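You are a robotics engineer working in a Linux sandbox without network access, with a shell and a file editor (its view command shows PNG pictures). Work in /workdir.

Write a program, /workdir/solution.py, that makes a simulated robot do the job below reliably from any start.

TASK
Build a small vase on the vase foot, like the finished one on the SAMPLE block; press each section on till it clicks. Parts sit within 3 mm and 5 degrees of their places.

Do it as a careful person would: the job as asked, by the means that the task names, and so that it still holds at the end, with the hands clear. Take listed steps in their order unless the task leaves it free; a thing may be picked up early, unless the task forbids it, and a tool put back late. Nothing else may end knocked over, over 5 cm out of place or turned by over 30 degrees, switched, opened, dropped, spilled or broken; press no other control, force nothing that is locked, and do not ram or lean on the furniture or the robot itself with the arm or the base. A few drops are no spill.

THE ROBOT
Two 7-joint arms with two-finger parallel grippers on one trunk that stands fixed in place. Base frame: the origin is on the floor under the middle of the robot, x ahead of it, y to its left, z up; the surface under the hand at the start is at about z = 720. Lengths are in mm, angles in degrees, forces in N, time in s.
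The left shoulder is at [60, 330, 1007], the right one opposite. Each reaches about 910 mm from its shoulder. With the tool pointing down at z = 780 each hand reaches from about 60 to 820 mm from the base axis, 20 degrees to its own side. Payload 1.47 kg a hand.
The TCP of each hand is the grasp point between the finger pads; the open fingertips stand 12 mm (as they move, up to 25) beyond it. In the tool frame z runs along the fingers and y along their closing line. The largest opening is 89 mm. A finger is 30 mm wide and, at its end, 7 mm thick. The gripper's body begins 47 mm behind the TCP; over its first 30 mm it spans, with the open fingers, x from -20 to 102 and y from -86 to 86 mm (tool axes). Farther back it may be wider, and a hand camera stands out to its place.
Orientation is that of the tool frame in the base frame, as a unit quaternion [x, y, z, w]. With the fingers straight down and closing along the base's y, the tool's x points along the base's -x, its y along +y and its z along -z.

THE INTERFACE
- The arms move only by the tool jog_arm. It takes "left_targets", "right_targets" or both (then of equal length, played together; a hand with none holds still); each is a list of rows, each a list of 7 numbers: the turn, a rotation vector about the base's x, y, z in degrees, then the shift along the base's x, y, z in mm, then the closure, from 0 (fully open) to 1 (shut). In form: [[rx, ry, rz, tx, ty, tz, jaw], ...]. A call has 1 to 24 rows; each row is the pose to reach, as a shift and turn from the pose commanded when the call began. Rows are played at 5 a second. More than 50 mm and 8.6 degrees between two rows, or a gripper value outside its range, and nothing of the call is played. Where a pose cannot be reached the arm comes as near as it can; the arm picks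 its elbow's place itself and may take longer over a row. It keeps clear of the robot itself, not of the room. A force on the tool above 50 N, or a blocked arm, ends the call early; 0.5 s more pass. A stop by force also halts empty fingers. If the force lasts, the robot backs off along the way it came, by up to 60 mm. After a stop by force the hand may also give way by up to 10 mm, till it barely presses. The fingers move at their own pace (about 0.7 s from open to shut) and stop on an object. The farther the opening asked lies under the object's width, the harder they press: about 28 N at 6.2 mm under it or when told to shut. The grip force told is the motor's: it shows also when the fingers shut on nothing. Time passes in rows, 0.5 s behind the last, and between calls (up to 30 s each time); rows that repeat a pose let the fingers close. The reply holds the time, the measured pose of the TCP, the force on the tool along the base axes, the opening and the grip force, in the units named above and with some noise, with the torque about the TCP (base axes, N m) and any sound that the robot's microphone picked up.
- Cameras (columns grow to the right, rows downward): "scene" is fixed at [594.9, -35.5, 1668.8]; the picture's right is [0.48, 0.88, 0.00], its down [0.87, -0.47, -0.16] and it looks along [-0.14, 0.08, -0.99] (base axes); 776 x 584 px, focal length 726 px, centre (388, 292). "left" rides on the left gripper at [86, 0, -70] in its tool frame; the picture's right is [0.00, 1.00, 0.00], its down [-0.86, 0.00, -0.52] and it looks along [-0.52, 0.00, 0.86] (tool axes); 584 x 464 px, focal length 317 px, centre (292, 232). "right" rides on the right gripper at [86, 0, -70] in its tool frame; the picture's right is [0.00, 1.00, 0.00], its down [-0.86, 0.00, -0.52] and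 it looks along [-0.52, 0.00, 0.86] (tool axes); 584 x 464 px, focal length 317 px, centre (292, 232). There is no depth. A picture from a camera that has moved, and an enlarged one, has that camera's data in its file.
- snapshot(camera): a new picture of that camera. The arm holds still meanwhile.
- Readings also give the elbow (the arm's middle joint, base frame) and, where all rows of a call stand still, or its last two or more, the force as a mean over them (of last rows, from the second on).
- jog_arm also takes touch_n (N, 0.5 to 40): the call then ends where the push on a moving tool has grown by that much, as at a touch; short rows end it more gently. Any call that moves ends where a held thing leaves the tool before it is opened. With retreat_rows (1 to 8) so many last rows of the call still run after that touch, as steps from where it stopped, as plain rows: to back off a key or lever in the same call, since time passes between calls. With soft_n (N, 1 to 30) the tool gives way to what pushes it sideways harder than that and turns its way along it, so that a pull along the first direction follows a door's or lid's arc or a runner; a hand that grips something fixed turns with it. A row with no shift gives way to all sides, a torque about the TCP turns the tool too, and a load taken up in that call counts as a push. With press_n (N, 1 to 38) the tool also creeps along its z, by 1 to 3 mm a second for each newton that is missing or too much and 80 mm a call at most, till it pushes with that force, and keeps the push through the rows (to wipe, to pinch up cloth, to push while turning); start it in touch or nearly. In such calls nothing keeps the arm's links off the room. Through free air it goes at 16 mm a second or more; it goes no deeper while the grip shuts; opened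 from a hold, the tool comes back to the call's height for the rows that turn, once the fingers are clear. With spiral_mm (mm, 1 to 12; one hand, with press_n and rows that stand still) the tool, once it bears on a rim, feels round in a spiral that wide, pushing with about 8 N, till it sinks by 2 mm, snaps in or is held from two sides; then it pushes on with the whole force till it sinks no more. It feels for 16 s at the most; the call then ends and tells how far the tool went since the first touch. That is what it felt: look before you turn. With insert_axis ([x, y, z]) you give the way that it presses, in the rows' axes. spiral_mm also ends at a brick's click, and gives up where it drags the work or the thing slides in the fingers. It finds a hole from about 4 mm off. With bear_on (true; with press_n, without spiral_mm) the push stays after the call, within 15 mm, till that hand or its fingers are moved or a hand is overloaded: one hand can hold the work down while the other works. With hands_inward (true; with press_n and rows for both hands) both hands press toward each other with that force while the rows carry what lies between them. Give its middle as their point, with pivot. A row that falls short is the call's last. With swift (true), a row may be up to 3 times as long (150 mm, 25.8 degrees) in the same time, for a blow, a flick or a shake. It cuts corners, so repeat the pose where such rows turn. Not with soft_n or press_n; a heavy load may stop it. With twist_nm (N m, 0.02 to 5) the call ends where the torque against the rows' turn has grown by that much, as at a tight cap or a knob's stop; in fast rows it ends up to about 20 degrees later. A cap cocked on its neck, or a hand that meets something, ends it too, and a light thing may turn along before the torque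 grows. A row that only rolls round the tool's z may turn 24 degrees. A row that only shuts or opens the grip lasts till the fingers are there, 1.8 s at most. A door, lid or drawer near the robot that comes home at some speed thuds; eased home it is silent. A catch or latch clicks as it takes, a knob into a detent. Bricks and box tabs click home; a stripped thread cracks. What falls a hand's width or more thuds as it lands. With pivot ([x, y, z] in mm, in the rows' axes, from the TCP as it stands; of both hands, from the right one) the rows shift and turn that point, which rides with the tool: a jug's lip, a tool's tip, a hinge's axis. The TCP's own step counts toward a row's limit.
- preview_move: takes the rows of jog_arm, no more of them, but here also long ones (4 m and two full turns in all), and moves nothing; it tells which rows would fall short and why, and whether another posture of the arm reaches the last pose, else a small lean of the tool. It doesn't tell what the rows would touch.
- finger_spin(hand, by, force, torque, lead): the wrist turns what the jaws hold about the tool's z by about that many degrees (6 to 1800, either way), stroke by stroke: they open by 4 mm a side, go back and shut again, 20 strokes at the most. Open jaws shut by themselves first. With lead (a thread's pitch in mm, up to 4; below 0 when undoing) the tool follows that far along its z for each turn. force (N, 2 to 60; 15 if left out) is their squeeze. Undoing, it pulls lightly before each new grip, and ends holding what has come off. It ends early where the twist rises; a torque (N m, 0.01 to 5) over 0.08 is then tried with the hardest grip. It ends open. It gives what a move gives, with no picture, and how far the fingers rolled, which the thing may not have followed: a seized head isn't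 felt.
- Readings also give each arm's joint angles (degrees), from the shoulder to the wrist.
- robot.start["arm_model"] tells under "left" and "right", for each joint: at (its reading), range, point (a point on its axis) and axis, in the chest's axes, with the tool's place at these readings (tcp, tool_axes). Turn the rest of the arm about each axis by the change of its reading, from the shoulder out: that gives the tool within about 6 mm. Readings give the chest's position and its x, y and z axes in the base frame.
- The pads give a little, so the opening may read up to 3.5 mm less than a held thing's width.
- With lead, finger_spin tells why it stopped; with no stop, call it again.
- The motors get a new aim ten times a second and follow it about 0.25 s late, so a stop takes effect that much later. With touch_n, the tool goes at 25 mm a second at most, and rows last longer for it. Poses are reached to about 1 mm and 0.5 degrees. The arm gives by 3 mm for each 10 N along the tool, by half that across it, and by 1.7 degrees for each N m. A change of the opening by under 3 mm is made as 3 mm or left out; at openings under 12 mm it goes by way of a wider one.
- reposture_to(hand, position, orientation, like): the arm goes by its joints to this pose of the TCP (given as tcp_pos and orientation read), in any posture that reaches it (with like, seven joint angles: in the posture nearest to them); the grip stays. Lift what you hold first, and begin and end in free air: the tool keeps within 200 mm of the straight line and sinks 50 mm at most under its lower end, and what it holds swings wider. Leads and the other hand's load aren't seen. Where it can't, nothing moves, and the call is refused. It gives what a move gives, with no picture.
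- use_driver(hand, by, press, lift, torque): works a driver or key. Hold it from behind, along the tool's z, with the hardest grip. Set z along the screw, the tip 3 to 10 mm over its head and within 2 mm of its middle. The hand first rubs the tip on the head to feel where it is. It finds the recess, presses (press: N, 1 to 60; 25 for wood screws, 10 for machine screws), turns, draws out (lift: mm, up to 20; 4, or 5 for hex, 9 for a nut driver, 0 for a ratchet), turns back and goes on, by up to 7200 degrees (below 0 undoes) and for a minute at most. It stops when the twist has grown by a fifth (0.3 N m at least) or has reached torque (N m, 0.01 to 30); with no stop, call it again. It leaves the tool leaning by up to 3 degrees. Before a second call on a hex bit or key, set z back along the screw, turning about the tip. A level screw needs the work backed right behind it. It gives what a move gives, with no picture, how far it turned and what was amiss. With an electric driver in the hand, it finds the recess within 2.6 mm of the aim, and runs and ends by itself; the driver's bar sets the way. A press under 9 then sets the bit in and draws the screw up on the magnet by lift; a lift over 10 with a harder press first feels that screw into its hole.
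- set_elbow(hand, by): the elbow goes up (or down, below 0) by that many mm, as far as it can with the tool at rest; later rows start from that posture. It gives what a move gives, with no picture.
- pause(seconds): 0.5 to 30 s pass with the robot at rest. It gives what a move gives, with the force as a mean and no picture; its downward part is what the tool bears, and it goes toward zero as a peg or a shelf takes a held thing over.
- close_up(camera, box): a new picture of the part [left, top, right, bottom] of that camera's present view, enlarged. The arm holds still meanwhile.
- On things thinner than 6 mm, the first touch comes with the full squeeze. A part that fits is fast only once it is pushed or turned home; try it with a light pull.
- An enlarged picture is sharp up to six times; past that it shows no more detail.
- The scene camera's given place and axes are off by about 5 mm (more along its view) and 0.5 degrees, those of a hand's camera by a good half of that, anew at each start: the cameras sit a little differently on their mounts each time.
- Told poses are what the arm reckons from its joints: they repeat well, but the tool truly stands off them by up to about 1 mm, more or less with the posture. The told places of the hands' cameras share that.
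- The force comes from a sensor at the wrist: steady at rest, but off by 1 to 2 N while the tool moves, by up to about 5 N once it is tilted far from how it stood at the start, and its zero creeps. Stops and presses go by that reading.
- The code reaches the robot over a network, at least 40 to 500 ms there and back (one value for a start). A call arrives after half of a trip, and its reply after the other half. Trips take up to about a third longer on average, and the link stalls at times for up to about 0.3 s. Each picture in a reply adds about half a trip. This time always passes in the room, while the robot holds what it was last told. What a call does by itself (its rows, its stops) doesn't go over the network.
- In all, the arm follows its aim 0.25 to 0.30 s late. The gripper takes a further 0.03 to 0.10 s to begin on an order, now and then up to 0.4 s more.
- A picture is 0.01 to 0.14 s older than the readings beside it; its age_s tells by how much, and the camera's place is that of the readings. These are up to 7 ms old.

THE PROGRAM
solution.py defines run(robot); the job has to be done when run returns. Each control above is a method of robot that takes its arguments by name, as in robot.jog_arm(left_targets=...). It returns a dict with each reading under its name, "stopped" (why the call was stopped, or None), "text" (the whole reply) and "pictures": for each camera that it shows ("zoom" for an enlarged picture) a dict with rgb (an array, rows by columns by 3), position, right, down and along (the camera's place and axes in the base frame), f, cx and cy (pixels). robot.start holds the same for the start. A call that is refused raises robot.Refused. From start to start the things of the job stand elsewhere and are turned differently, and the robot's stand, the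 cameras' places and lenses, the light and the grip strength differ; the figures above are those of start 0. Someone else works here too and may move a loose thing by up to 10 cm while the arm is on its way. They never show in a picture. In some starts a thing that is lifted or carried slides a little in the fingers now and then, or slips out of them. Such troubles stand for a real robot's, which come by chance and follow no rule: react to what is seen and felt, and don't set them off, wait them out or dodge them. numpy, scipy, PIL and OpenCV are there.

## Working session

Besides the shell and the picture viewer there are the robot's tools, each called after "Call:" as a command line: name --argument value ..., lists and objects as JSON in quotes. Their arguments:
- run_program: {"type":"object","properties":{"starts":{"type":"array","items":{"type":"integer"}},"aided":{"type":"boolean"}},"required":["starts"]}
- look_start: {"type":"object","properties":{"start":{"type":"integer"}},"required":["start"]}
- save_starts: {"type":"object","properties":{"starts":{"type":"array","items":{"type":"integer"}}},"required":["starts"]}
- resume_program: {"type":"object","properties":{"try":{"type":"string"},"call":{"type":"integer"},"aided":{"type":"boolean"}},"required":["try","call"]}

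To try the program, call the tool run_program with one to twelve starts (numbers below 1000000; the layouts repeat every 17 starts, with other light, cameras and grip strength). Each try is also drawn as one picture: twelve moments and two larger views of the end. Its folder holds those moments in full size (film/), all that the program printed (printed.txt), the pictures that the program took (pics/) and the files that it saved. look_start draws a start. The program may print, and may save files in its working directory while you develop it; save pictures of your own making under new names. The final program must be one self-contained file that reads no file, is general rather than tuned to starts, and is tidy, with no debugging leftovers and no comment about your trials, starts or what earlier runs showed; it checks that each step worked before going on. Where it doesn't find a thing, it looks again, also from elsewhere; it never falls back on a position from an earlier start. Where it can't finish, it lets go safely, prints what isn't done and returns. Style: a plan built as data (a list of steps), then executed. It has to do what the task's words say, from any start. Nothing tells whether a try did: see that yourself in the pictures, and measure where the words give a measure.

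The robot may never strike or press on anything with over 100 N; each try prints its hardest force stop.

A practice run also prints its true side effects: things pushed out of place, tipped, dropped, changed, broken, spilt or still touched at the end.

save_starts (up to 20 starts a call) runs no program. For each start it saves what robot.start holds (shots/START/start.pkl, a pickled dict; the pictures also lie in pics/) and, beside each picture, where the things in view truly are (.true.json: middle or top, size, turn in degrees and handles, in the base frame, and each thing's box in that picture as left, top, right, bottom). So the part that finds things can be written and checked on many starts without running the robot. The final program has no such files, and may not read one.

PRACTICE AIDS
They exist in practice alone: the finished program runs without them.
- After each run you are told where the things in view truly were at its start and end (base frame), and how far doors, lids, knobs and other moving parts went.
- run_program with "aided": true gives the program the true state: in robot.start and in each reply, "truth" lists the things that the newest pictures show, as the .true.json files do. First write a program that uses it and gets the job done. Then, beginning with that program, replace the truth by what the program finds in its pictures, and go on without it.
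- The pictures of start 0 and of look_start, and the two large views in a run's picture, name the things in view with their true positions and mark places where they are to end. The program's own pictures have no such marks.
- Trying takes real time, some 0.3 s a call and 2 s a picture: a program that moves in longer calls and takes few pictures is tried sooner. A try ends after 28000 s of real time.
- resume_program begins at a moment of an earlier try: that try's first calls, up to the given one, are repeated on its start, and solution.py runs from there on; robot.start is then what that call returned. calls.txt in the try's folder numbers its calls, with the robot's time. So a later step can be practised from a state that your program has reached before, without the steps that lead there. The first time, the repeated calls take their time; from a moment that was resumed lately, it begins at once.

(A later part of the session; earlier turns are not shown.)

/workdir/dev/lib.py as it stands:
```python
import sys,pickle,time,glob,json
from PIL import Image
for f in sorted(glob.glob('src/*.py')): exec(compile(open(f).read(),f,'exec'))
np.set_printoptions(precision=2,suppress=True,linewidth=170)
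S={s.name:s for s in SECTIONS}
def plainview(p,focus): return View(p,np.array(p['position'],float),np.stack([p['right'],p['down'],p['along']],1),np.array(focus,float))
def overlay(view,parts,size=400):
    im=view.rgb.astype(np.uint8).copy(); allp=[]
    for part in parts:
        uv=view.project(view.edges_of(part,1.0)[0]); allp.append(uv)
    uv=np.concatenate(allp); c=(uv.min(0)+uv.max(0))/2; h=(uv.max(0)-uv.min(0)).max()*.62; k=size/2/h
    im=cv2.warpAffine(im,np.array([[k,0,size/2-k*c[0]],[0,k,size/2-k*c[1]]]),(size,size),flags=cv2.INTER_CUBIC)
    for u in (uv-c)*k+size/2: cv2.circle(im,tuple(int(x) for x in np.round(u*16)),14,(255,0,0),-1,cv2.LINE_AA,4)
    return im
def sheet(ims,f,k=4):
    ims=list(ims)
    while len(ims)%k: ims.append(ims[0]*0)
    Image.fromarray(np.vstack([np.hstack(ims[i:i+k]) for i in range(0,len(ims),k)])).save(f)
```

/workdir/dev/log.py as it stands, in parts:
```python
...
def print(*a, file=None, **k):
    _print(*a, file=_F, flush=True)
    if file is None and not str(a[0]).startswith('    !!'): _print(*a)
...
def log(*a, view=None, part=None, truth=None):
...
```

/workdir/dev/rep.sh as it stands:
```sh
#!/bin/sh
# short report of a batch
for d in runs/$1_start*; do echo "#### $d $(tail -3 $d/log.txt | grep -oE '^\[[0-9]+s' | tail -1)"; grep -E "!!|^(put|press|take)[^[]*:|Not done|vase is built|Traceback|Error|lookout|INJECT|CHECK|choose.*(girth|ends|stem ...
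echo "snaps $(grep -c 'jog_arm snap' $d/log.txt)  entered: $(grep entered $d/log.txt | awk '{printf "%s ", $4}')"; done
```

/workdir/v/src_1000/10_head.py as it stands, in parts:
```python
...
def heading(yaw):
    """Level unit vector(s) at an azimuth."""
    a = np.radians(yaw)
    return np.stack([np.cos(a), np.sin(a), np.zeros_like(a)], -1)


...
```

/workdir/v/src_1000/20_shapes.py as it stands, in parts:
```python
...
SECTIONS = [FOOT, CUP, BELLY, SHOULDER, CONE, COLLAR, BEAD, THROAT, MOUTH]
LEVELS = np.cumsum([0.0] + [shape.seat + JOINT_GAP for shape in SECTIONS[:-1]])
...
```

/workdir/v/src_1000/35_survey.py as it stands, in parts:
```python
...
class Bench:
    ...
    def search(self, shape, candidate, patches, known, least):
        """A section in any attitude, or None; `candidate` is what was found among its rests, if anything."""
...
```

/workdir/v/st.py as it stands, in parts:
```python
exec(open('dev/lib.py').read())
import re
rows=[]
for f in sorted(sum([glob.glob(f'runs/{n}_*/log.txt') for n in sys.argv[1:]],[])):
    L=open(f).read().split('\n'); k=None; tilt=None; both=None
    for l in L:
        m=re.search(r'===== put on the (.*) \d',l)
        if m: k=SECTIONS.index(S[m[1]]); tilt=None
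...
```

Call:
run_program --starts '[47,48,49,50,51,52,53,54,55,56,57,58]'

```text
start 47: the program ran to its end; ended at 735 s after 441 calls; force stops 1, the hardest at 50 N; side effects: none; picture: runs/024_start47/film.png
truly, at the start (base frame, mm): vase foot middle [591.0, -148.0, 737.0], turned 120.0 degrees; lower belly cup middle [511.0, -209.0, 736.0], turned -37.0 degrees; belly ring middle [722.0, 108.0, 736.0], turned -9.0 degrees; shoulder ring middle [327.0, -197.0, 736.0], turned -108.0 degrees; neck cone middle [520.0, 61.0, 740.0], turned 169.0 degrees; neck collar middle [452.0, -12.0, 733.0], turned 2.0 degrees; neck bead middle [523.0, -60.0, 733.0], turned -55.0 degrees; throat tube middle [411.0, -91.0, 730.0], turned 134.0 degrees; fluted mouth middle [596.0, 159.0, 734.0], turned -151.0 degrees; small sample vase middle [679.0, -85.0, 857.0], turned -135.0 degrees; hammer middle [658.0, -276.0, 736.0], turned -127.0 degrees; sample block middle [679.0, -85.0, 734.0], turned -135.0 degrees
truly, at the end (base frame, mm): vase foot middle [592.0, -147.0, 737.0], turned 120.0 degrees; lower belly cup middle [592.0, -147.0, 762.0], turned -62.0 degrees; belly ring middle [592.0, -147.0, 785.0], turned -20.0 degrees; shoulder ring middle [592.0, -147.0, 809.0], turned -11.0 degrees; neck cone middle [592.0, -147.0, 837.0], turned 118.0 degrees; neck collar middle [592.0, -147.0, 863.0], turned -50.0 degrees; neck bead middle [592.0, -147.0, 880.0], turned -127.0 degrees; throat tube middle [592.0, -147.0, 901.0], turned -146.0 degrees; fluted mouth middle [592.0, -147.0, 922.0], turned -175.0 degrees
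put on the belly ring: the belly ring did not slide onto the lower belly cup
The vase is built; every section clicked.

start 48: the program ran to its end; ended at 494 s after 309 calls; force stops 0; side effects: none; picture: runs/024_start48/film.png
truly, at the start (base frame, mm): vase foot middle [608.0, 76.0, 737.0], turned 40.0 degrees; lower belly cup middle [483.0, 63.0, 736.0], turned -162.0 degrees; belly ring middle [736.0, 88.0, 736.0], turned -179.0 degrees; shoulder ring middle [550.0, -80.0, 736.0], turned 127.0 degrees; neck cone middle [563.0, 16.0, 740.0], turned 50.0 degrees; neck collar middle [420.0, -33.0, 733.0], turned 114.0 degrees; neck bead middle [617.0, 246.0, 733.0], turned 82.0 degrees; throat tube middle [414.0, -156.0, 730.0], turned -148.0 degrees; fluted mouth middle [671.0, 173.0, 734.0], turned 82.0 degrees; small sample vase middle [714.0, -49.0, 857.0], turned -135.0 degrees; sample block middle [714.0, -49.0, 734.0], turned -135.0 degrees; hammer middle [693.0, -240.0, 736.0], turned -127.0 degrees
truly, at the end (base frame, mm): vase foot middle [610.0, 75.0, 737.0], turned 38.0 degrees; lower belly cup middle [610.0, 75.0, 761.0], turned -157.0 degrees; belly ring middle [610.0, 75.0, 785.0], turned 145.0 degrees; shoulder ring middle [610.0, 75.0, 809.0], turned 142.0 degrees; neck cone middle [610.0, 75.0, 837.0], turned 144.0 degrees; neck collar middle [610.0, 75.0, 862.0], turned 137.0 degrees; neck bead middle [610.0, 75.0, 880.0], turned 66.0 degrees; throat tube middle [610.0, 75.0, 900.0], turned -131.0 degrees; fluted mouth middle [610.0, 75.0, 922.0], turned 41.0 degrees
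The vase is built; every section clicked.

start 49: the program ran to its end; ended at 654 s after 384 calls; force stops 0; side effects: none; picture: runs/024_start49/film.png
truly, at the start (base frame, mm): vase foot middle [585.0, -121.0, 737.0], turned -72.0 degrees; lower belly cup middle [384.0, -123.0, 736.0], turned 110.0 degrees; belly ring middle [820.0, 42.0, 736.0], turned -89.0 degrees; shoulder ring middle [544.0, -275.0, 736.0], turned -20.0 degrees; neck cone middle [650.0, 18.0, 740.0], turned -127.0 degrees; neck collar middle [481.0, -154.0, 733.0], turned -139.0 degrees; neck bead middle [687.0, 167.0, 733.0], turned -72.0 degrees; throat tube middle [564.0, -45.0, 730.0], turned 94.0 degrees; fluted mouth middle [540.0, 59.0, 734.0], turned -54.0 degrees; hammer middle [728.0, -276.0, 736.0], turned -127.0 degrees; small sample vase middle [750.0, -85.0, 857.0], turned -135.0 degrees; sample block middle [750.0, -85.0, 734.0], turned -135.0 degrees; marker pen middle [827.0, -360.0, 729.0], turned -120.0 degrees
truly, at the end (base frame, mm): vase foot middle [586.0, -121.0, 737.0], turned -70.0 degrees; lower belly cup middle [586.0, -121.0, 761.0], turned -175.0 degrees; belly ring middle [586.0, -121.0, 785.0], turned -46.0 degrees; shoulder ring middle [586.0, -121.0, 809.0], turned -4.0 degrees; neck cone middle [586.0, -121.0, 837.0], turned -137.0 degrees; neck collar middle [586.0, -121.0, 862.0], turned 177.0 degrees; neck bead middle [586.0, -121.0, 880.0], turned -67.0 degrees; throat tube middle [586.0, -121.0, 900.0], turned 8.0 degrees; fluted mouth middle [586.0, -121.0, 922.0], turned -91.0 degrees
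put on the fluted mouth: the fluted mouth is not where it seemed to be
The vase is built; every section clicked.

start 50: the program ran to its end; ended at 611 s after 305 calls; force stops 0; side effects: none; picture: runs/024_start50/film.png
truly, at the start (base frame, mm): vase foot middle [688.0, -162.0, 737.0], turned 80.0 degrees; lower belly cup middle [598.0, -8.0, 736.0], turned 16.0 degrees; belly ring middle [629.0, 140.0, 736.0], turned -88.0 degrees; shoulder ring middle [564.0, -98.0, 736.0], turned 65.0 degrees; neck cone middle [515.0, -20.0, 740.0], turned -85.0 degrees; neck collar middle [451.0, -134.0, 733.0], turned -166.0 degrees; neck bead middle [476.0, 91.0, 733.0], turned 156.0 degrees; throat tube middle [541.0, 65.0, 730.0], turned -107.0 degrees; fluted mouth middle [398.0, -30.0, 734.0], turned 36.0 degrees; small sample vase middle [690.0, 20.0, 857.0], turned -90.0 degrees
truly, at the end (base frame, mm): vase foot middle [689.0, -162.0, 737.0], turned 79.0 degrees; lower belly cup middle [689.0, -162.0, 761.0], turned 60.0 degrees; belly ring middle [689.0, -162.0, 785.0], turned -128.0 degrees; shoulder ring middle [689.0, -162.0, 809.0], turned 57.0 degrees; neck cone middle [689.0, -162.0, 837.0], turned -105.0 degrees; neck collar middle [689.0, -162.0, 862.0], turned -178.0 degrees; neck bead middle [689.0, -162.0, 880.0], turned 125.0 degrees; throat tube middle [689.0, -162.0, 900.0], turned -105.0 degrees; fluted mouth middle [689.0, -162.0, 922.0], turned -36.0 degrees
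The vase is built; every section clicked.

start 51: the program ran to its end; ended at 792 s after 372 calls; force stops 0; side effects: none; picture: runs/024_start51/film.png
truly, at the start (base frame, mm): vase foot middle [553.0, -65.0, 737.0], turned -129.0 degrees; lower belly cup middle [339.0, -127.0, 736.0], turned 4.0 degrees; belly ring middle [644.0, 28.0, 736.0], turned -171.0 degrees; shoulder ring middle [443.0, -190.0, 736.0], turned -16.0 degrees; neck cone middle [759.0, 55.0, 740.0], turned 25.0 degrees; neck collar middle [546.0, -197.0, 733.0], turned -120.0 degrees; neck bead middle [567.0, 176.0, 733.0], turned -70.0 degrees; throat tube middle [532.0, 6.0, 730.0], turned 103.0 degrees; fluted mouth middle [531.0, 85.0, 734.0], turned 49.0 degrees; small sample vase middle [679.0, -85.0, 857.0], turned -135.0 degrees; sample block middle [679.0, -85.0, 734.0], turned -135.0 degrees; hammer middle [658.0, -276.0, 736.0], turned -127.0 degrees
truly, at the end (base frame, mm): vase foot middle [554.0, -66.0, 737.0], turned -127.0 degrees; lower belly cup middle [554.0, -66.0, 762.0], turned 10.0 degrees; belly ring middle [554.0, -66.0, 785.0], turned 164.0 degrees; shoulder ring middle [554.0, -66.0, 809.0], turned -15.0 degrees; neck cone middle [554.0, -66.0, 837.0], turned -22.0 degrees; neck collar middle [554.0, -66.0, 863.0], turned -112.0 degrees; neck bead middle [554.0, -66.0, 880.0], turned -91.0 degrees; throat tube middle [554.0, -66.0, 901.0], turned 51.0 degrees; fluted mouth middle [554.0, -66.0, 922.0], turned 37.0 degrees
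The vase is built; every section clicked.

start 52: the program ran to its end; ended at 767 s after 405 calls; force stops 0; side effects: none; picture: runs/024_start52/film.png
truly, at the start (base frame, mm): vase foot middle [412.0, 36.0, 737.0], turned -112.0 degrees; lower belly cup middle [290.0, 116.0, 736.0], turned -180.0 degrees; belly ring middle [366.0, 360.0, 736.0], turned 153.0 degrees; shoulder ring middle [297.0, 193.0, 736.0], turned -99.0 degrees; neck cone middle [252.0, 425.0, 740.0], turned -164.0 degrees; neck collar middle [449.0, 238.0, 733.0], turned -135.0 degrees; neck bead middle [367.0, 490.0, 733.0], turned -58.0 degrees; throat tube middle [243.0, 44.0, 730.0], turned -143.0 degrees; fluted mouth middle [439.0, 563.0, 734.0], turned -18.0 degrees; small sample vase middle [490.0, 320.0, 857.0], turned -90.0 degrees; sample block middle [490.0, 320.0, 734.0], turned -90.0 degrees; spanner middle [570.0, 450.0, 725.0], turned -85.0 degrees; dot punch middle [714.0, 530.0, 789.0], turned -90.0 degrees; ring punch middle [714.0, 410.0, 790.0], turned -90.0 degrees; punch block middle [710.0, 470.0, 746.0], turned -90.0 degrees; hammer middle [610.0, 170.0, 736.0], turned -82.0 degrees
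truly, at the end (base frame, mm): vase foot middle [412.0, 37.0, 737.0], turned -112.0 degrees; lower belly cup middle [412.0, 37.0, 762.0], turned 164.0 degrees; belly ring middle [412.0, 37.0, 785.0], turned -167.0 degrees; shoulder ring middle [412.0, 37.0, 809.0], turned -118.0 degrees; neck cone middle [412.0, 37.0, 837.0], turned 92.0 degrees; neck collar middle [412.0, 37.0, 863.0], turned -28.0 degrees; neck bead middle [412.0, 37.0, 880.0], turned -122.0 degrees; throat tube middle [412.0, 37.0, 901.0], turned -44.0 degrees; fluted mouth middle [412.0, 37.0, 922.0], turned -112.0 degrees
put on the neck bead: the vase is not where it seemed to be
put on the fluted mouth: the vase is not where it seemed to be
The vase is built; every section clicked.

start 53: the program ran to its end; ended at 575 s after 363 calls; force stops 0; side effects: none; picture: runs/024_start53/film.png
truly, at the start (base frame, mm): vase foot middle [485.0, -61.0, 737.0], turned 30.0 degrees; lower belly cup middle [583.0, -160.0, 736.0], turned 98.0 degrees; belly ring middle [613.0, 96.0, 736.0], turned -83.0 degrees; shoulder ring middle [440.0, -169.0, 736.0], turned 152.0 degrees; neck cone middle [667.0, -53.0, 740.0], turned -171.0 degrees; neck collar middle [570.0, -280.0, 733.0], turned -34.0 degrees; neck bead middle [732.0, 97.0, 733.0], turned -103.0 degrees; throat tube middle [577.0, -24.0, 730.0], turned 88.0 degrees; fluted mouth middle [699.0, 44.0, 734.0], turned -132.0 degrees; hammer middle [728.0, -276.0, 736.0], turned -127.0 degrees; small sample vase middle [750.0, -85.0, 857.0], turned -135.0 degrees; sample block middle [750.0, -85.0, 734.0], turned -135.0 degrees; marker pen middle [827.0, -360.0, 729.0], turned -120.0 degrees
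truly, at the end (base frame, mm): vase foot middle [487.0, -61.0, 737.0], turned 29.0 degrees; lower belly cup middle [487.0, -61.0, 762.0], turned 112.0 degrees; belly ring middle [487.0, -61.0, 785.0], turned -148.0 degrees; shoulder ring middle [487.0, -61.0, 809.0], turned 162.0 degrees; neck cone middle [487.0, -61.0, 837.0], turned -153.0 degrees; neck collar middle [487.0, -61.0, 863.0], turned -8.0 degrees; neck bead middle [487.0, -61.0, 880.0], turned -152.0 degrees; throat tube middle [487.0, -61.0, 901.0], turned -148.0 degrees; fluted mouth middle [487.0, -61.0, 922.0], turned -150.0 degrees
put on the neck cone: the right hand stopped short: stopped in row 5 (right hand): the held thing left the tool; the commanded pose is now the measured one
The vase is built; every section clicked.

start 54: the program ran to its end; ended at 685 s after 368 calls; force stops 0; side effects: none; picture: runs/024_start54/film.png
truly, at the start (base frame, mm): vase foot middle [335.0, 202.0, 737.0], turned 174.0 degrees; lower belly cup middle [343.0, 101.0, 736.0], turned -47.0 degrees; belly ring middle [324.0, 584.0, 736.0], turned 140.0 degrees; shoulder ring middle [434.0, 189.0, 736.0], turned 170.0 degrees; neck cone middle [314.0, 297.0, 740.0], turned -105.0 degrees; neck collar middle [393.0, 416.0, 733.0], turned -98.0 degrees; neck bead middle [344.0, 505.0, 733.0], turned -21.0 degrees; throat tube middle [420.0, 272.0, 730.0], turned 46.0 degrees; fluted mouth middle [301.0, 387.0, 734.0], turned -40.0 degrees; small sample vase middle [490.0, 370.0, 857.0], turned -90.0 degrees; sample block middle [490.0, 370.0, 734.0], turned -90.0 degrees; spanner middle [570.0, 500.0, 725.0], turned -85.0 degrees; ring punch middle [714.0, 460.0, 790.0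], turned -90.0 degrees; hammer middle [610.0, 220.0, 736.0], turned -82.0 degrees; dot punch middle [714.0, 580.0, 789.0], turned -90.0 degrees; punch block middle [710.0, 520.0, 746.0], turned -90.0 degrees
truly, at the end (base frame, mm): vase foot middle [337.0, 202.0, 737.0], turned 174.0 degrees; belly ring middle [337.0, 202.0, 785.0], turned 73.0 degrees; shoulder ring middle [337.0, 202.0, 809.0], turned 134.0 degrees; neck cone middle [337.0, 202.0, 837.0], turned -109.0 degrees; neck collar middle [337.0, 202.0, 862.0], turned 134.0 degrees; neck bead middle [337.0, 202.0, 880.0], turned -76.0 degrees; throat tube middle [337.0, 202.0, 900.0], turned 94.0 degrees; fluted mouth middle [337.0, 202.0, 921.0], turned -77.0 degrees
put on the lower belly cup: the shoulder ring is not where it seemed to be
The vase is built; every section clicked.

start 55: the program ran to its end; ended at 595 s after 341 calls; force stops 0; side effects: none; picture: runs/024_start55/film.png
truly, at the start (base frame, mm): vase foot middle [757.0, -33.0, 737.0], turned 9.0 degrees; lower belly cup middle [492.0, -58.0, 736.0], turned -94.0 degrees; belly ring middle [678.0, 86.0, 736.0], turned -113.0 degrees; shoulder ring middle [482.0, -200.0, 736.0], turned 47.0 degrees; neck cone middle [561.0, 9.0, 740.0], turned 38.0 degrees; neck collar middle [467.0, -333.0, 733.0], turned -33.0 degrees; neck bead middle [638.0, -74.0, 733.0], turned -166.0 degrees; throat tube middle [542.0, -144.0, 730.0], turned 96.0 degrees; fluted mouth middle [586.0, -193.0, 734.0], turned -58.0 degrees; small sample vase middle [714.0, -191.0, 857.0], turned -135.0 degrees
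truly, at the end (base frame, mm): vase foot middle [758.0, -32.0, 737.0], turned 10.0 degrees; lower belly cup middle [758.0, -32.0, 762.0], turned -27.0 degrees; belly ring middle [758.0, -32.0, 785.0], turned -123.0 degrees; shoulder ring middle [758.0, -32.0, 809.0], turned 128.0 degrees; neck cone middle [758.0, -32.0, 837.0], turned 102.0 degrees; neck bead middle [758.0, -32.0, 880.0], turned -108.0 degrees; throat tube middle [758.0, -32.0, 901.0], turned 123.0 degrees; fluted mouth middle [758.0, -32.0, 922.0], turned 10.0 degrees
The vase is built; every section clicked.

start 56: the program ran to its end; ended at 722 s after 421 calls; force stops 0; side effects: none; picture: runs/024_start56/film.png
truly, at the start (base frame, mm): vase foot middle [524.0, -66.0, 737.0], turned -9.0 degrees; lower belly cup middle [429.0, -19.0, 736.0], turned 154.0 degrees; belly ring middle [591.0, 114.0, 736.0], turned -34.0 degrees; shoulder ring middle [452.0, -182.0, 736.0], turned 52.0 degrees; neck cone middle [716.0, 323.0, 740.0], turned 52.0 degrees; neck collar middle [598.0, 29.0, 733.0], turned 58.0 degrees; neck bead middle [484.0, 189.0, 733.0], turned -151.0 degrees; throat tube middle [404.0, -93.0, 730.0], turned -158.0 degrees; fluted mouth middle [501.0, 67.0, 734.0], turned 109.0 degrees; small sample vase middle [679.0, -14.0, 857.0], turned -135.0 degrees; hammer middle [658.0, -205.0, 736.0], turned -127.0 degrees; sample block middle [679.0, -14.0, 734.0], turned -135.0 degrees; marker pen middle [757.0, -290.0, 729.0], turned -120.0 degrees
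truly, at the end (base frame, mm): vase foot middle [525.0, -67.0, 737.0], turned -10.0 degrees; lower belly cup middle [525.0, -67.0, 762.0], turned 171.0 degrees; belly ring middle [525.0, -67.0, 785.0], turned -55.0 degrees; shoulder ring middle [525.0, -67.0, 809.0], turned 63.0 degrees; neck cone middle [525.0, -67.0, 837.0], turned 11.0 degrees; neck collar middle [525.0, -67.0, 863.0], turned 91.0 degrees; neck bead middle [525.0, -67.0, 880.0], turned 143.0 degrees; throat tube middle [525.0, -67.0, 901.0], turned -115.0 degrees; fluted mouth middle [525.0, -67.0, 922.0], turned 107.0 degrees
put on the neck bead: the neck bead is not where it seemed to be
put on the fluted mouth: the right hand stopped short: stopped in row 5 (right hand): the held thing left the tool; the commanded pose is now the measured one
The vase is built; every section clicked.

start 57: the program ran to its end; ended at 640 s after 363 calls; force stops 0; side effects: none; picture: runs/024_start57/film.png
truly, at the start (base frame, mm): vase foot middle [353.0, -83.0, 737.0], turned 153.0 degrees; lower belly cup middle [465.0, -168.0, 736.0], turned 175.0 degrees; belly ring middle [645.0, 16.0, 736.0], turned -139.0 degrees; shoulder ring middle [515.0, -247.0, 736.0], turned -31.0 degrees; neck cone middle [724.0, 96.0, 740.0], turned 9.0 degrees; neck collar middle [430.0, -279.0, 733.0], turned -180.0 degrees; neck bead middle [589.0, -146.0, 733.0], turned -64.0 degrees; throat tube middle [374.0, -207.0, 730.0], turned -157.0 degrees; fluted mouth middle [742.0, -39.0, 734.0], turned 73.0 degrees; small sample vase middle [679.0, -155.0, 857.0], turned -135.0 degrees; sample block middle [679.0, -155.0, 734.0], turned -135.0 degrees; hammer middle [658.0, -346.0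, 736.0], turned -127.0 degrees
truly, at the end (base frame, mm): vase foot middle [354.0, -84.0, 737.0], turned 153.0 degrees; lower belly cup middle [354.0, -84.0, 761.0], turned 171.0 degrees; belly ring middle [354.0, -84.0, 785.0], turned -165.0 degrees; shoulder ring middle [354.0, -84.0, 809.0], turned -3.0 degrees; neck cone middle [354.0, -84.0, 837.0], turned -26.0 degrees; neck collar middle [354.0, -84.0, 862.0], turned -177.0 degrees; neck bead middle [354.0, -84.0, 880.0], turned -149.0 degrees; throat tube middle [354.0, -84.0, 900.0], turned 36.0 degrees; fluted mouth middle [354.0, -84.0, 922.0], turned 32.0 degrees
put on the neck bead: the neck bead is not where it seemed to be
The vase is built; every section clicked.

start 58: the program ran to its end; ended at 672 s after 391 calls; force stops 0; side effects: none; picture: runs/024_start58/film.png
truly, at the start (base frame, mm): vase foot middle [568.0, -88.0, 737.0], turned -39.0 degrees; lower belly cup middle [483.0, -32.0, 736.0], turned -119.0 degrees; belly ring middle [638.0, -16.0, 736.0], turned 128.0 degrees; shoulder ring middle [596.0, -209.0, 736.0], turned -46.0 degrees; neck cone middle [663.0, 112.0, 740.0], turned -8.0 degrees; neck collar middle [551.0, 77.0, 733.0], turned -117.0 degrees; neck bead middle [750.0, 92.0, 733.0], turned -29.0 degrees; throat tube middle [642.0, -105.0, 730.0], turned 131.0 degrees; fluted mouth middle [757.0, 258.0, 734.0], turned 177.0 degrees
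truly, at the end (base frame, mm): vase foot middle [570.0, -89.0, 737.0], turned -38.0 degrees; lower belly cup middle [570.0, -89.0, 762.0], turned -117.0 degrees; belly ring middle [570.0, -89.0, 785.0], turned 165.0 degrees; shoulder ring middle [570.0, -89.0, 809.0], turned -4.0 degrees; neck cone middle [570.0, -89.0, 837.0], turned -26.0 degrees; neck collar middle [570.0, -89.0, 863.0], turned -132.0 degrees; neck bead middle [570.0, -89.0, 880.0], turned -21.0 degrees; throat tube middle [570.0, -89.0, 901.0], turned -163.0 degrees; fluted mouth middle [570.0, -89.0, 922.0], turned 148.0 degrees
The vase is built; every section clicked.
```

```bash
cd /workdir; dev/rep.sh 024 170 | cut -c1-170 | grep -v "choose"; awk '/===== put on the belly ring 0/,/===== put on the shoulder/' runs/024_start47/log.txt | grep -vE "found|stack [0-9]|survey" | sed -E 's/ +/ /g' | cut -c1-150 | head -60
```

```text
#### runs/024_start47 [731s
 !! c114 jog_arm None stopped in row 1 (left hand): the force on the tool passed its limit at 50 N (the readings are from after the stop)
put on the belly ring: the belly ring did not slide onto the lower belly cup
The vase is built; every section clicked.
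snaps 8  entered: 6.94 0.98 1.17 0.88 0.88 0.99 1.19 0.56 0.87 1.07 2.77 0.63 0.63 0.85 1.15 0.49 1.99 6.3 6.55 6.93 6.01 7.06 7.62 6.77 
#### runs/024_start48 [489s
The vase is built; every section clicked.
snaps 8  entered: 6.93 6.76 6.56 6.94 6.93 5.83 6.99 6.22 
#### runs/024_start49 [650s
put on the fluted mouth: the fluted mouth is not where it seemed to be
The vase is built; every section clicked.
snaps 8  entered: 6.39 7.0 6.48 5.75 5.99 6.62 0.21 0.24 6.45 1.06 2.06 6.64 
#### runs/024_start50 [606s
The vase is built; every section clicked.
snaps 8  entered: 6.33 7.27 6.36 6.14 6.14 6.45 7.33 7.29 
#### runs/024_start51 [785s
The vase is built; every section clicked.
snaps 8  entered: 6.94 6.52 6.16 5.24 6.28 6.98 6.46 0.95 1.75 7.34 
#### runs/024_start52 [759s
put on the neck bead: the vase is not where it seemed to be
put on the fluted mouth: the vase is not where it seemed to be
The vase is built; every section clicked.
snaps 8  entered: 6.13 5.72 6.24 5.56 6.54 5.61 6.35 0.08 1.28 6.53 
#### runs/024_start53 [568s
put on the neck cone: the right hand stopped short: stopped in row 5 (right hand): the held thing left the tool
The vase is built; every section clicked.
snaps 8  entered: 5.65 6.15 6.38 6.13 5.94 0.03 0.93 6.45 6.57 6.67 
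#### runs/024_start54 [681s
put on the lower belly cup: the shoulder ring is not where it seemed to be
 !! c248 jog_arm snap, pop None
The vase is built; every section clicked.
snaps 8  entered: 6.61 0.82 6.92 6.58 6.49 6.52 7.71 0.3 6.97 7.24 
#### runs/024_start55 [588s
The vase is built; every section clicked.
snaps 8  entered: 6.88 7.12 5.79 5.56 5.31 5.29 6.63 7.09 
#### runs/024_start56 [715s
put on the neck bead: the neck bead is not where it seemed to be
put on the fluted mouth: the right hand stopped short: stopped in row 5 (right hand): the held thing left the tool
The vase is built; every section clicked.
snaps 8  entered: 7.18 0.07 0.27 6.37 6.25 6.37 5.2 -0.53 0.27 0.15 0.15 -0.54 -0.44 5.41 6.81 7.38 
#### runs/024_start57 [633s
put on the neck bead: the neck bead is not where it seemed to be
The vase is built; every section clicked.
snaps 8  entered: 6.69 6.36 6.62 5.7 5.97 6.42 1.23 1.23 6.54 7.5 
#### runs/024_start58 [667s
The vase is built; every section clicked.
snaps 8  entered: 6.86 1.27 6.57 6.75 6.07 6.06 5.58 6.76 0.0 0.8 6.54 
[112s c67] ===== put on the belly ring 0
[116s c77] choose 2.87 ('left', ([723.06, 108.39, 769.99, -18.48, 12. ])) 0.37 None
[131s c80] sight neck cone [517.2 64.4 715.55] [-0.75 1.87 -4.45] 0.52 [] #15
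[135s c82] sight neck cone [523.15 63.49 716.7 ] [ 4.33 0.01 -3.3 ] 0.52 [] #16
[138s c84] sight neck cone [523.1 64.2 715.78] [ 4.28 0.73 -4.22] 0.57 [] #17
[141s c86] sight neck cone [521.38 63.41 714.88] [ 2.55 -0.07 -5.12] 0.59 [] #18
[145s c88] sight neck cone [518.43 62. 715.3 ] [-0.39 -1.47 -4.7 ] 0.54 [] #19
[148s c90] sight neck cone [518.04 58.49 716.42] [-0.78 -4.98 -3.58] 0.6 [] #20
[150s c92] sight neck cone [518.02 58.15 716.85] [-0.8 -5.32 -3.15] 0.59 [] #21
[157s c95] sight neck cone [522.24 62.4 714.38] [ 3.42 -1.07 -5.62] 0.55 [] #22
[157s c95] mount [-0.4 -1.14 -4.18 0.18 0.51 -0.3 ] [520.58 61.14 719.37] [0.4 0.43 0.4 0.26 0.37 0.18 0.27 0.88]
[169s c107] choose 1.37 ('left', ([724.31, 107.74, 769.99, -18.5 , 12. ])) -1.13 None
[184s c109] sight belly ring [722.59 108.26 718.45] [ 0.75 -0.31 -1.55] 0.54 [] #23
[186s c111] sight belly ring [721.91 107.79 717.79] [-0.83 -0.47 -2.21] 0.5 [] #24
[186s c111] both [722.49 107.6 750.76] [-0.06 -0.46 -0.04] [0. 0. 1.] 0.3 0.45
[191s c113] down [ 0.54 -0.77 0.35] [ 0.1 -0.2 1.2] None
 !! c114 jog_arm None stopped in row 1 (left hand): the force on the tool passed its limit at 50 N (the readings are from after the stop); the command
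[192s c114] grip 45.6 47.3 [ 0.74 -1.37 0.95] [ 0.3 0.3 -0.1] 24.0
[194s c115] yaw -26.93 [ 594.27 -148.53 839.94 -26.93 11.87]
[201s c118] load [-0.65 0.04 0.76] [-0.01 -0.01 -0. ] 0.42 [(0.51)] 45.6 #25
[201s c119] sight lower belly cup [ 592.44 -147.48 718.89] [ 1.49 -0.66 -1.11] 0.48 [] #26
[203s c121] load [-0.33 -0.06 0.17] [0. 0. 0.] 0.48 [(0.49)] 45.6 #27
[203s c122] sight lower belly cup [ 592.11 -147.6 718.21] [-0.4 -0.13 -1.79] 0.52 [] #28
[203s c122] both [ 592.56 -147.76 776.03] [ 0.08 -0.21 -0.07] [0. 0. 1.] 0.43 0.5
[206s c123] over [-0.13 0.02 0.33] [ 0.3 0.3 -0.3] [ 18.9 58.2 41.3 66. -44.4 58.6 35.8]
[208s c124] entered 0.98 [ 0.17 0.02 -3.47] [-0.1 -0.3 1.2] True None
[211s c125] entered 1.17 [ 0.57 -0.28 -3.67] [-0.3 -0.4 1.3] True None
[214s c128] load [-0.07 -0.04 -0.14] [0.01 0. 0. ] 0.45 [(0.5)] 45.6 #29
[214s c129] sight lower belly cup [ 591.88 -147.69 718.94] [-0.62 -0.22 -1.06] 0.48 [] #30
[216s c131] load [-0.19 0.08 0.07] [ 0. -0. 0.] 0.48 [(0.49)] 45.6 #31
[216s c132] sight lower belly cup [ 591.98 -147.69 718.05] [ 0. 0.01 -1.95] 0.51 [] #32
[216s c132] both [ 592.44 -147.84 775.9 ] [ 0.46 -0.08 -0.2 ] [0. 0. 1.] 0.29 0.48
[219s c133] over [ 0.22 -0.52 0.62] [0.1 0.1 0. ] [ 19.4 57.1 39.6 67.1 -43.2 57. 35.5]
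[222s c134] entered 0.88 [ 0.52 -0.52 -3.38] [ 0.3 -0.3 0.8] True None
[224s c135] entered 0.88 [ 0.42 -0.62 -3.38] [0.3 0.1 1.3] True None
[228s c138] load [-0.13 0.07 -0.13] [ 0.01 -0. 0. ] 0.45 [(0.5)] 45.6 #33
[228s c139] sight lower belly cup [ 592.05 -147.3 718.89] [ 0.07 0.4 -1.11] 0.48 [] #34
[230s c141] load [-0.18 -0.06 0.16] [-0. 0. -0.] 0.49 [(0.49)] 45.6 #35
[230s c142] sight lower belly cup [ 591.9 -147.57 718.6 ] [-0.25 -0.25 -1.4 ] 0.53 [] #36
[230s c142] both [ 592.13 -147.6 776.05] [ 0.04 -0.21 -0.05] [0. 0. 1.] 0.43 0.53
[232s c143] over [ 0.53 -0.62 -0.07] [ 0. 0.3 -0.3] [ 20. 55.8 37.7 68.9 -42.2 54.9 36.2]
[235s c144] entered 0.99 [ 0.63 -0.42 -3.47] [ 0.2 -0.4 1.5] True None
[238s c145] entered 1.19 [ 1.03 -0.62 -3.67] [ 0.2 -0.1 1.6] True None
[241s c148] load [-0.34 0.12 -0.19] [ 0.02 -0. 0. ] 0.39 [(0.49)] 45.6 #37
[241s c149] sight lower belly cup [ 592.1 -147.23 719.29] [-0.05 0.08 -0.71] 0.48 [] #38
[243s c151] load [-0.28 -0.06 0.17] [0. 0. 0.] 0.48 [(0.48)] 45.6 #39
[243s c152] sight lower belly cup [ 592.26 -147.84 718.32] [ 0.1 -0.61 -1.68] 0.53 [] #40
[243s c152] both [ 592.53 -147.92 775.84] [ 0.38 -0.66 -0.26] [0. 0. 1.] 0.23 0.52
[246s c153] over [-0.12 0.5 0.13] [-0.1 0.2 -0.2] [ 19.8 54.3 36.3 71.3 -41.2 52.2 36. ]
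[248s c154] entered 0.56 [ 0.08 -0.2 -3.07] [0.3 0. 1.1] True None
[251s c155] entered 0.87 [ 0.48 -0.6 -3.37] [0.2 0. 1. ] True None
[254s c158] load [-0.46 -0.02 -0.21] [0.03 0. 0.01] 0.34 [(0.5)] 45.1 #41
[254s c159] sight lower belly cup [ 592.17 -147.15 718.75] [ 0.01 0.08 -1.25] 0.48 [] #42
[257s c161] load [-0.19 0.03 0.18] [-0. -0. -0.] 0.5 [(0.5)] 45.1 #43
[257s c162] sight lower belly cup [ 592.38 -147.82 718.58] [ 0.11 -0.68 -1.42] 0.54 [] #44
[257s c162] both [ 592.53 -147.84 775.91] [ 0.26 -0.62 -0.19] [0. 0. 1.] 0.25 0.54
[259s c163] over [0.18 0.15 0.04] [0.3 0.3 0.1] [ 20.2 52.6 34.3 74. -41. 49. 37.4]
[262s c164] entered 1.07 [ 0.38 0.15 -3.56] [0. 0. 0.8] True None
[265s c165] entered 2.77 [ 0.58 0.55 -5.26] [-0.2 -0.1 -0.2] True None
[268s c168] load [-1.86 -0. -0.58] [ 0.08 -0. 0.03] 0.2 [(0.27), (0.49)] 45.1 #45
```

```bash
cd /workdir && python - <<'EOF'
from PIL import Image
import numpy as np
ims=[Image.open(f'runs/024_start47/fit{n:03d}.jpg').resize((584,464)) for n in (24,27,28,45)]
Image.fromarray(np.vstack([np.hstack(ims[:2]),np.hstack(ims[2:])])).save('v/a.png')
EOF
awk '/^\[268s/,/===== press home the belly/' runs/024_start47/log.txt | grep -vE "found|stack [0-9]|survey" | sed -E 's/ +/ /g' | cut -c1-150 | tail -32
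```

```text
[285s c182] both [ 592.03 -147.1 776.09] [ 0.11 0.14 -0.01] [0. 0. 1.] 0.47 0.52
[287s c183] over [ 1.49 -0.55 0.15] [ 0.1 -0.1 -0.1] [ 21.1 48.2 29.9 81.7 -43. 39.7 41.3]
[290s c184] entered 0.85 [ 1.59 -0.85 -3.35] [0.4 0.1 1.2] True None
[292s c185] entered 1.15 [ 1.79 -1.15 -3.65] [0.1 0.5 1.2] True None
[296s c188] load [-0.6 0.04 -0.3 ] [ 0.03 -0. 0.01] 0.37 [(0.49)] 45.1 #53
[296s c189] sight lower belly cup [ 591.71 -147.52 719.01] [-0.2 -0.28 -0.99] 0.49 [] #54
[298s c191] load [-0.16 0.01 0.17] [-0. -0. -0.] 0.49 [(0.49)] 45.1 #55
[298s c192] sight lower belly cup [ 591.69 -147.09 718.23] [-0.03 0.38 -1.77] 0.55 [] #56
[298s c192] both [ 592.01 -147.24 776.06] [ 0.25 0.23 -0.04] [0. 0. 1.] 0.38 0.52
[301s c193] over [-1.54 0.35 0.71] [-0.1 0.2 0. ] [ 21.6 46.3 28.1 84.7 -43. 36.4 43.2]
[304s c194] entered 0.49 [-1.34 0.35 -2.99] [0.5 0.1 1.1] True None
[306s c195] entered 1.99 [-1.44 0.35 -4.49] [ 0.2 -0.1 -0.3] True None
put on the belly ring: the belly ring did not slide onto the lower belly cup
[308s c196] ===== put on the belly ring 1
[308s c196] recover 45.1 [ 589.8 -146.5 842.7] [ 590.48 -147.12 789.38]
[309s c197] set down 2.72 [ 504.11 -185.81 773.92 -4.25 22. ]
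[319s c200] put [ 0.29 -0.49 -2.22] [0.4 0.2 1.7] None
[333s c214] choose 0.87 ('right', ([ 503.62, -186.11, 767.17, 17.97, 0. ])) -1.63 None
[346s c216] sight belly ring [ 503.75 -185.43 719.92] [ 0.13 0.68 -0.08] 0.53 [] #57
[348s c218] sight belly ring [ 503.52 -185.46 719.98] [-0.22 -0.06 -0.02] 0.57 [] #58
[348s c218] both [ 503.67 -185.41 751.92] [-0.05 0. 0.03] [0. 0. 1.] 0.53 0.57
[352s c220] down [0.23 0.11 0.1 ] [ 0.1 -0.4 0.1] None
[354s c221] grip 46.4 47.3 [ 0.33 -0.09 0.5 ] [ 0.1 -0.7 0.5] 24.0
[356s c222] yaw -10.94 [ 591. -146.65 836.68 -10.94 0.13]
[358s c224] load [ 0.19 -0.25 -0.22] [0. 0.01 0. ] 0.49 [(0.5)] 46.4 #59
[358s c225] sight lower belly cup [ 590.33 -146.69 720.21] [-0.38 -0.07 0.21] 0.55 [] #60
[360s c227] load [-0.01 0.05 0. ] [-0. -0. -0.] 0.48 [(0.48)] 46.4 #61
[360s c228] sight lower belly cup [ 590.45 -146.62 720.14] [0.15 0.04 0.14] 0.49 [] #62
[360s c228] both [ 590.38 -146.59 777.04] [ 0.05 0.09 -0.02] [0. 0. 1.] 0.52 0.49
[363s c229] over [ 0.12 -0. -0.2 ] [ 0.2 -0.5 -0.8] [ -3.7 29.4 25.9 104.7 -16.6 49.7 41.1]
[367s c230] entered 6.3 [ 0.12 0.3 -8.8 ] [0. 0.1 1.5] True None
[367s c230] ===== press home the belly ring 0
```

View /workdir/v/a.png

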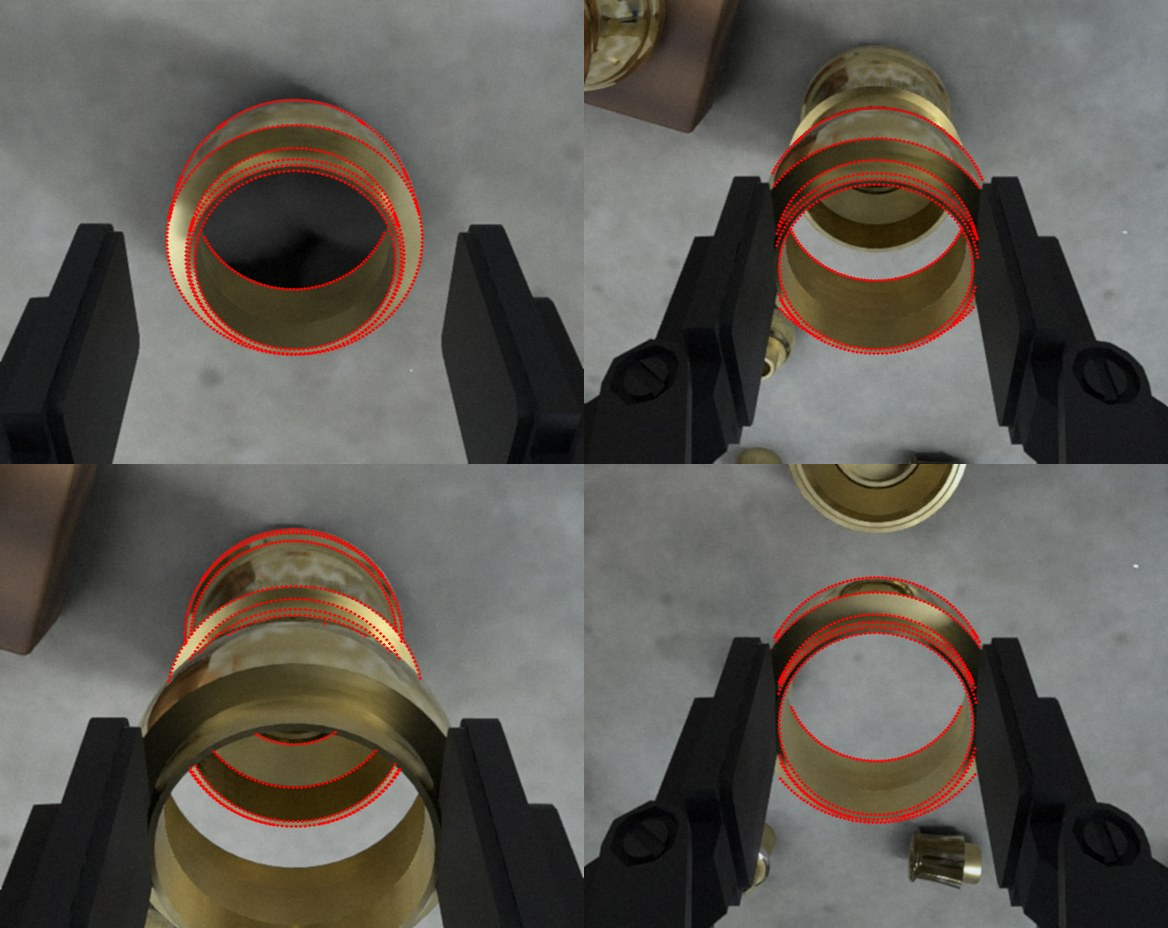

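```bash
cd /workdir && dev/rep.sh 020 | grep entered; cat > v/st2.py <<'EOF'
exec(open('dev/lib.py').read())
import re
for f in sorted(sum([glob.glob(f'runs/{n}_*/log.txt') for n in sys.argv[1:]],[])):
    L=open(f).read().split('\n'); k=None; ev=[]; sights=[]; loads=[]; mode=None
    for l in L:
        m=re.search(r'===== put on the (.*) \d',l)
        if m: k=SECTIONS.index(S[m[1]]); mode=None
        A=[np.array(x.split(),float) for x in re.findall(r'\[([-\d\. e]*)\]',l)]
        if '] yaw ' in l: tilt=A[0][4]; yaw=A[0][3]; mode=1
        if '] grip ' in l: gw=l.split()[3]
        if '] sight ' in l: sights.append(A[0])
        if '] load ' in l: loads.append(A[0])
        if '] both ' in l: both=A
        if '] over ' in l and mode: ev.append([k,tilt,gw,sights[-2][2]-720,sights[-1][2]-720,both[0][2]-(720+LEVELS[k-1]+SECTIONS[k-1].height),both[1]@heading(yaw),both[1]@heading(yaw+90),loads[-1],A[0]@heading(yaw),A[0]@heading(yaw+90),[]])
        if '] entered ' in l and mode: ev[-1][-1].append(float(l.split()[3]))
    for i,e in enumerate(ev):
        if max(e[-1])<3.5 or (i and max(ev[i-1][-1])<3.5):
            print(f[5:16],SECTIONS[e[0]].name[-8:],f't{e[1]:.0f} g{e[2]} z {e[3]:+.1f} {e[4]:+.1f} both{e[5]:+.1f} re({e[6]:+.1f},{e[7]:+.1f}) load{e[8]} over({e[9]:+.1f},{e[10]:+.1f})',e[-1])
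EOF
python v/st2.py 024
```

```text
snaps   entered: 
snaps   entered: 
snaps   entered: 
snaps   entered: 
snaps   entered: 
snaps   entered: 
snaps   entered: 
snaps   entered: 
024_start47 lly ring t12 g45.6 z -1.1 -1.8 both-1.0 re(+0.2,-0.2) load[-0.33 -0.06  0.17] over(-0.1,-0.0) [0.98, 1.17]
024_start47 lly ring t12 g45.6 z -1.1 -2.0 both-1.1 re(+0.4,+0.1) load[-0.19  0.08  0.07] over(+0.4,-0.4) [0.88, 0.88]
024_start47 lly ring t12 g45.6 z -1.1 -1.4 both-1.0 re(+0.1,-0.2) load[-0.18 -0.06  0.16] over(+0.8,-0.3) [0.99, 1.19]
024_start47 lly ring t12 g45.6 z -0.7 -1.7 both-1.2 re(+0.6,-0.4) load[-0.28 -0.06  0.17] over(-0.3,+0.4) [0.56, 0.87]
024_start47 lly ring t12 g45.6 z -1.2 -1.4 both-1.1 re(+0.5,-0.4) load[-0.19  0.03  0.18] over(+0.1,+0.2) [1.07, 2.77]
024_start47 lly ring t12 g45.6 z -1.1 -1.6 both-1.1 re(+0.7,+0.3) load[-0.25  0.08  0.18] over(-0.3,-1.0) [0.63, 0.63]
024_start47 lly ring t12 g45.6 z -0.8 -1.6 both-0.9 re(+0.0,+0.2) load[-0.19  0.07  0.17] over(+1.6,+0.2) [0.85, 1.15]
024_start47 lly ring t12 g45.6 z -1.0 -1.8 both-0.9 re(+0.1,+0.3) load[-0.16  0.01  0.17] over(-1.5,-0.4) [0.49, 1.99]
024_start47 lly ring t0 g46.4 z +0.2 +0.1 both+0.0 re(+0.0,+0.1) load[-0.01  0.05  0.  ] over(+0.1,+0.0) [6.3]
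024_start49 oat tube t86 g15.5 z -0.0 -0.0 both+0.3 re(+0.2,+0.5) load[-0.27 -0.    0.42] over(-0.3,+0.6) [0.21, 0.24]
024_start49 oat tube t86 g15.5 z +0.0 -0.0 both-0.1 re(-0.1,-0.2) load[-0.14  0.05  0.3 ] over(+0.2,-0.4) [6.45]
024_start49 ed mouth t-0 g48.8 z +0.8 +0.8 both+0.3 re(+0.0,+0.0) load[-0.03 -0.02  0.08] over(+0.0,-0.5) [1.06, 2.06]
024_start49 ed mouth t-0 g48.8 z +0.5 +0.8 both-0.7 re(+0.1,-0.0) load[-0.09  0.04  0.07] over(+0.1,+0.3) [6.64]
024_start51 ed mouth t0 g48.1 z +0.5 +0.4 both+0.0 re(+0.0,+0.2) load[-0.05  0.01  0.05] over(+0.1,+0.2) [0.95, 1.75]
024_start51 ed mouth t0 g48.1 z +0.6 +1.4 both-0.0 re(-0.0,+0.4) load[-0.09  0.   -0.  ] over(-0.0,-0.7) [7.34]
024_start52 ed mouth t-0 g48.6 z +0.1 +0.5 both-0.1 re(+0.1,+0.1) load[ 0.14 -0.12 -0.04] over(+0.5,+0.3) [0.08, 1.28]
024_start52 ed mouth t-0 g48.6 z -0.2 +0.6 both-0.6 re(+0.1,-0.0) load[-0.02  0.02  0.01] over(-0.5,-0.2) [6.53]
024_start53 eck bead t12 g13.2 z -1.5 -1.3 both-0.9 re(+0.1,-0.2) load[-0.75  0.07  0.22] over(-0.0,+0.4) [0.03, 0.93]
024_start53 eck bead t12 g13.2 z -1.5 -1.4 both-1.0 re(+0.3,-0.4) load[ 0.15  0.1  -0.01] over(-0.6,-0.1) [6.45]
024_start56 lly ring t-0 g45.5 z -0.1 -0.2 both-0.2 re(+0.0,+0.2) load[-0.02  0.14 -0.  ] over(+0.3,+0.4) [0.07, 0.27]
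024_start56 lly ring t-0 g45.5 z -0.1 +0.1 both-0.3 re(+0.1,+0.1) load[-0.1   0.    0.03] over(-0.0,-0.3) [6.37]
024_start56 eck bead t12 g13.2 z -1.5 +0.6 both-0.8 re(-0.0,-0.2) load[-0.32 -0.08  0.09] over(+0.1,+0.0) [-0.53, 0.27]
024_start56 eck bead t12 g13.2 z -1.9 -0.1 both-0.1 re(-0.9,-0.8) load[ 0.24 -0.04  0.17] over(-0.5,+0.4) [0.15, 0.15]
024_start56 eck bead t12 g13.2 z -2.1 -1.1 both-0.6 re(-0.7,-0.4) load[ 0.04 -0.04  0.08] over(+0.3,-0.7) [-0.54, -0.44]
024_start56 eck bead t12 g13.2 z -2.1 -1.1 both-1.0 re(+0.3,-0.3) load[-0.2  -0.    0.23] over(-0.5,+0.3) [5.41]
024_start57 oat tube t87 g15.5 z -0.5 -1.3 both+0.5 re(-0.1,+0.0) load[ 0.   -0.    0.27] over(-0.8,-0.2) [1.23, 1.23]
024_start57 oat tube t87 g15.5 z -0.9 -1.0 both-0.9 re(+0.0,+0.0) load[0.08 0.01 0.26] over(-0.5,-0.4) [6.54]
024_start58 ed mouth t12 g49.1 z -1.1 -0.5 both-0.9 re(+0.0,+0.1) load[-0.03 -0.01  0.06] over(+0.6,-0.1) [0.0, 0.8]
024_start58 ed mouth t12 g49.1 z -1.0 -0.5 both-1.0 re(+0.2,+0.0) load[-0.29  0.1   0.25] over(+0.1,+0.3) [6.54]tail: cannot open 'runs/020_start34/log.txt' for reading: No such file or directory
grep: runs/020_start34/log.txt: No such file or directory
grep: runs/020_start34/log.txt: No such file or directory
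grep: runs/020_start34/log.txt: No such file or directory
tail: cannot open 'runs/020_start35/log.txt' for reading: No such file or directory
grep: runs/020_start35/log.txt: No such file or directory
grep: runs/020_start35/log.txt: No such file or directory
grep: runs/020_start35/log.txt: No such file or directory
tail: cannot open 'runs/020_start36/log.txt' for reading: No such file or directory
grep: runs/020_start36/log.txt: No such file or directory
grep: runs/020_start36/log.txt: No such file or directory
grep: runs/020_start36/log.txt: No such file or directory
tail: cannot open 'runs/020_start37/log.txt' for reading: No such file or directory
grep: runs/020_start37/log.txt: No such file or directory
grep: runs/020_start37/log.txt: No such file or directory
grep: runs/020_start37/log.txt: No such file or directory
tail: cannot open 'runs/020_start38/log.txt' for reading: No such file or directory
grep: runs/020_start38/log.txt: No such file or directory
grep: runs/020_start38/log.txt: No such file or directory
grep: runs/020_start38/log.txt: No such file or directory
tail: cannot open 'runs/020_start39/log.txt' for reading: No such file or directory
grep: runs/020_start39/log.txt: No such file or directory
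grep: runs/020_start39/log.txt: No such file or directory
grep: runs/020_start39/log.txt: No such file or directory
tail: cannot open 'runs/020_start40/log.txt' for reading: No such file or directory
grep: runs/020_start40/log.txt: No such file or directory
grep: runs/020_start40/log.txt: No such file or directory
grep: runs/020_start40/log.txt: No such file or directory
tail: cannot open 'runs/020_start41/log.txt' for reading: No such file or directory
grep: runs/020_start41/log.txt: No such file or directory
grep: runs/020_start41/log.txt: No such file or directory
grep: runs/020_start41/log.txt: No such file or directory
```

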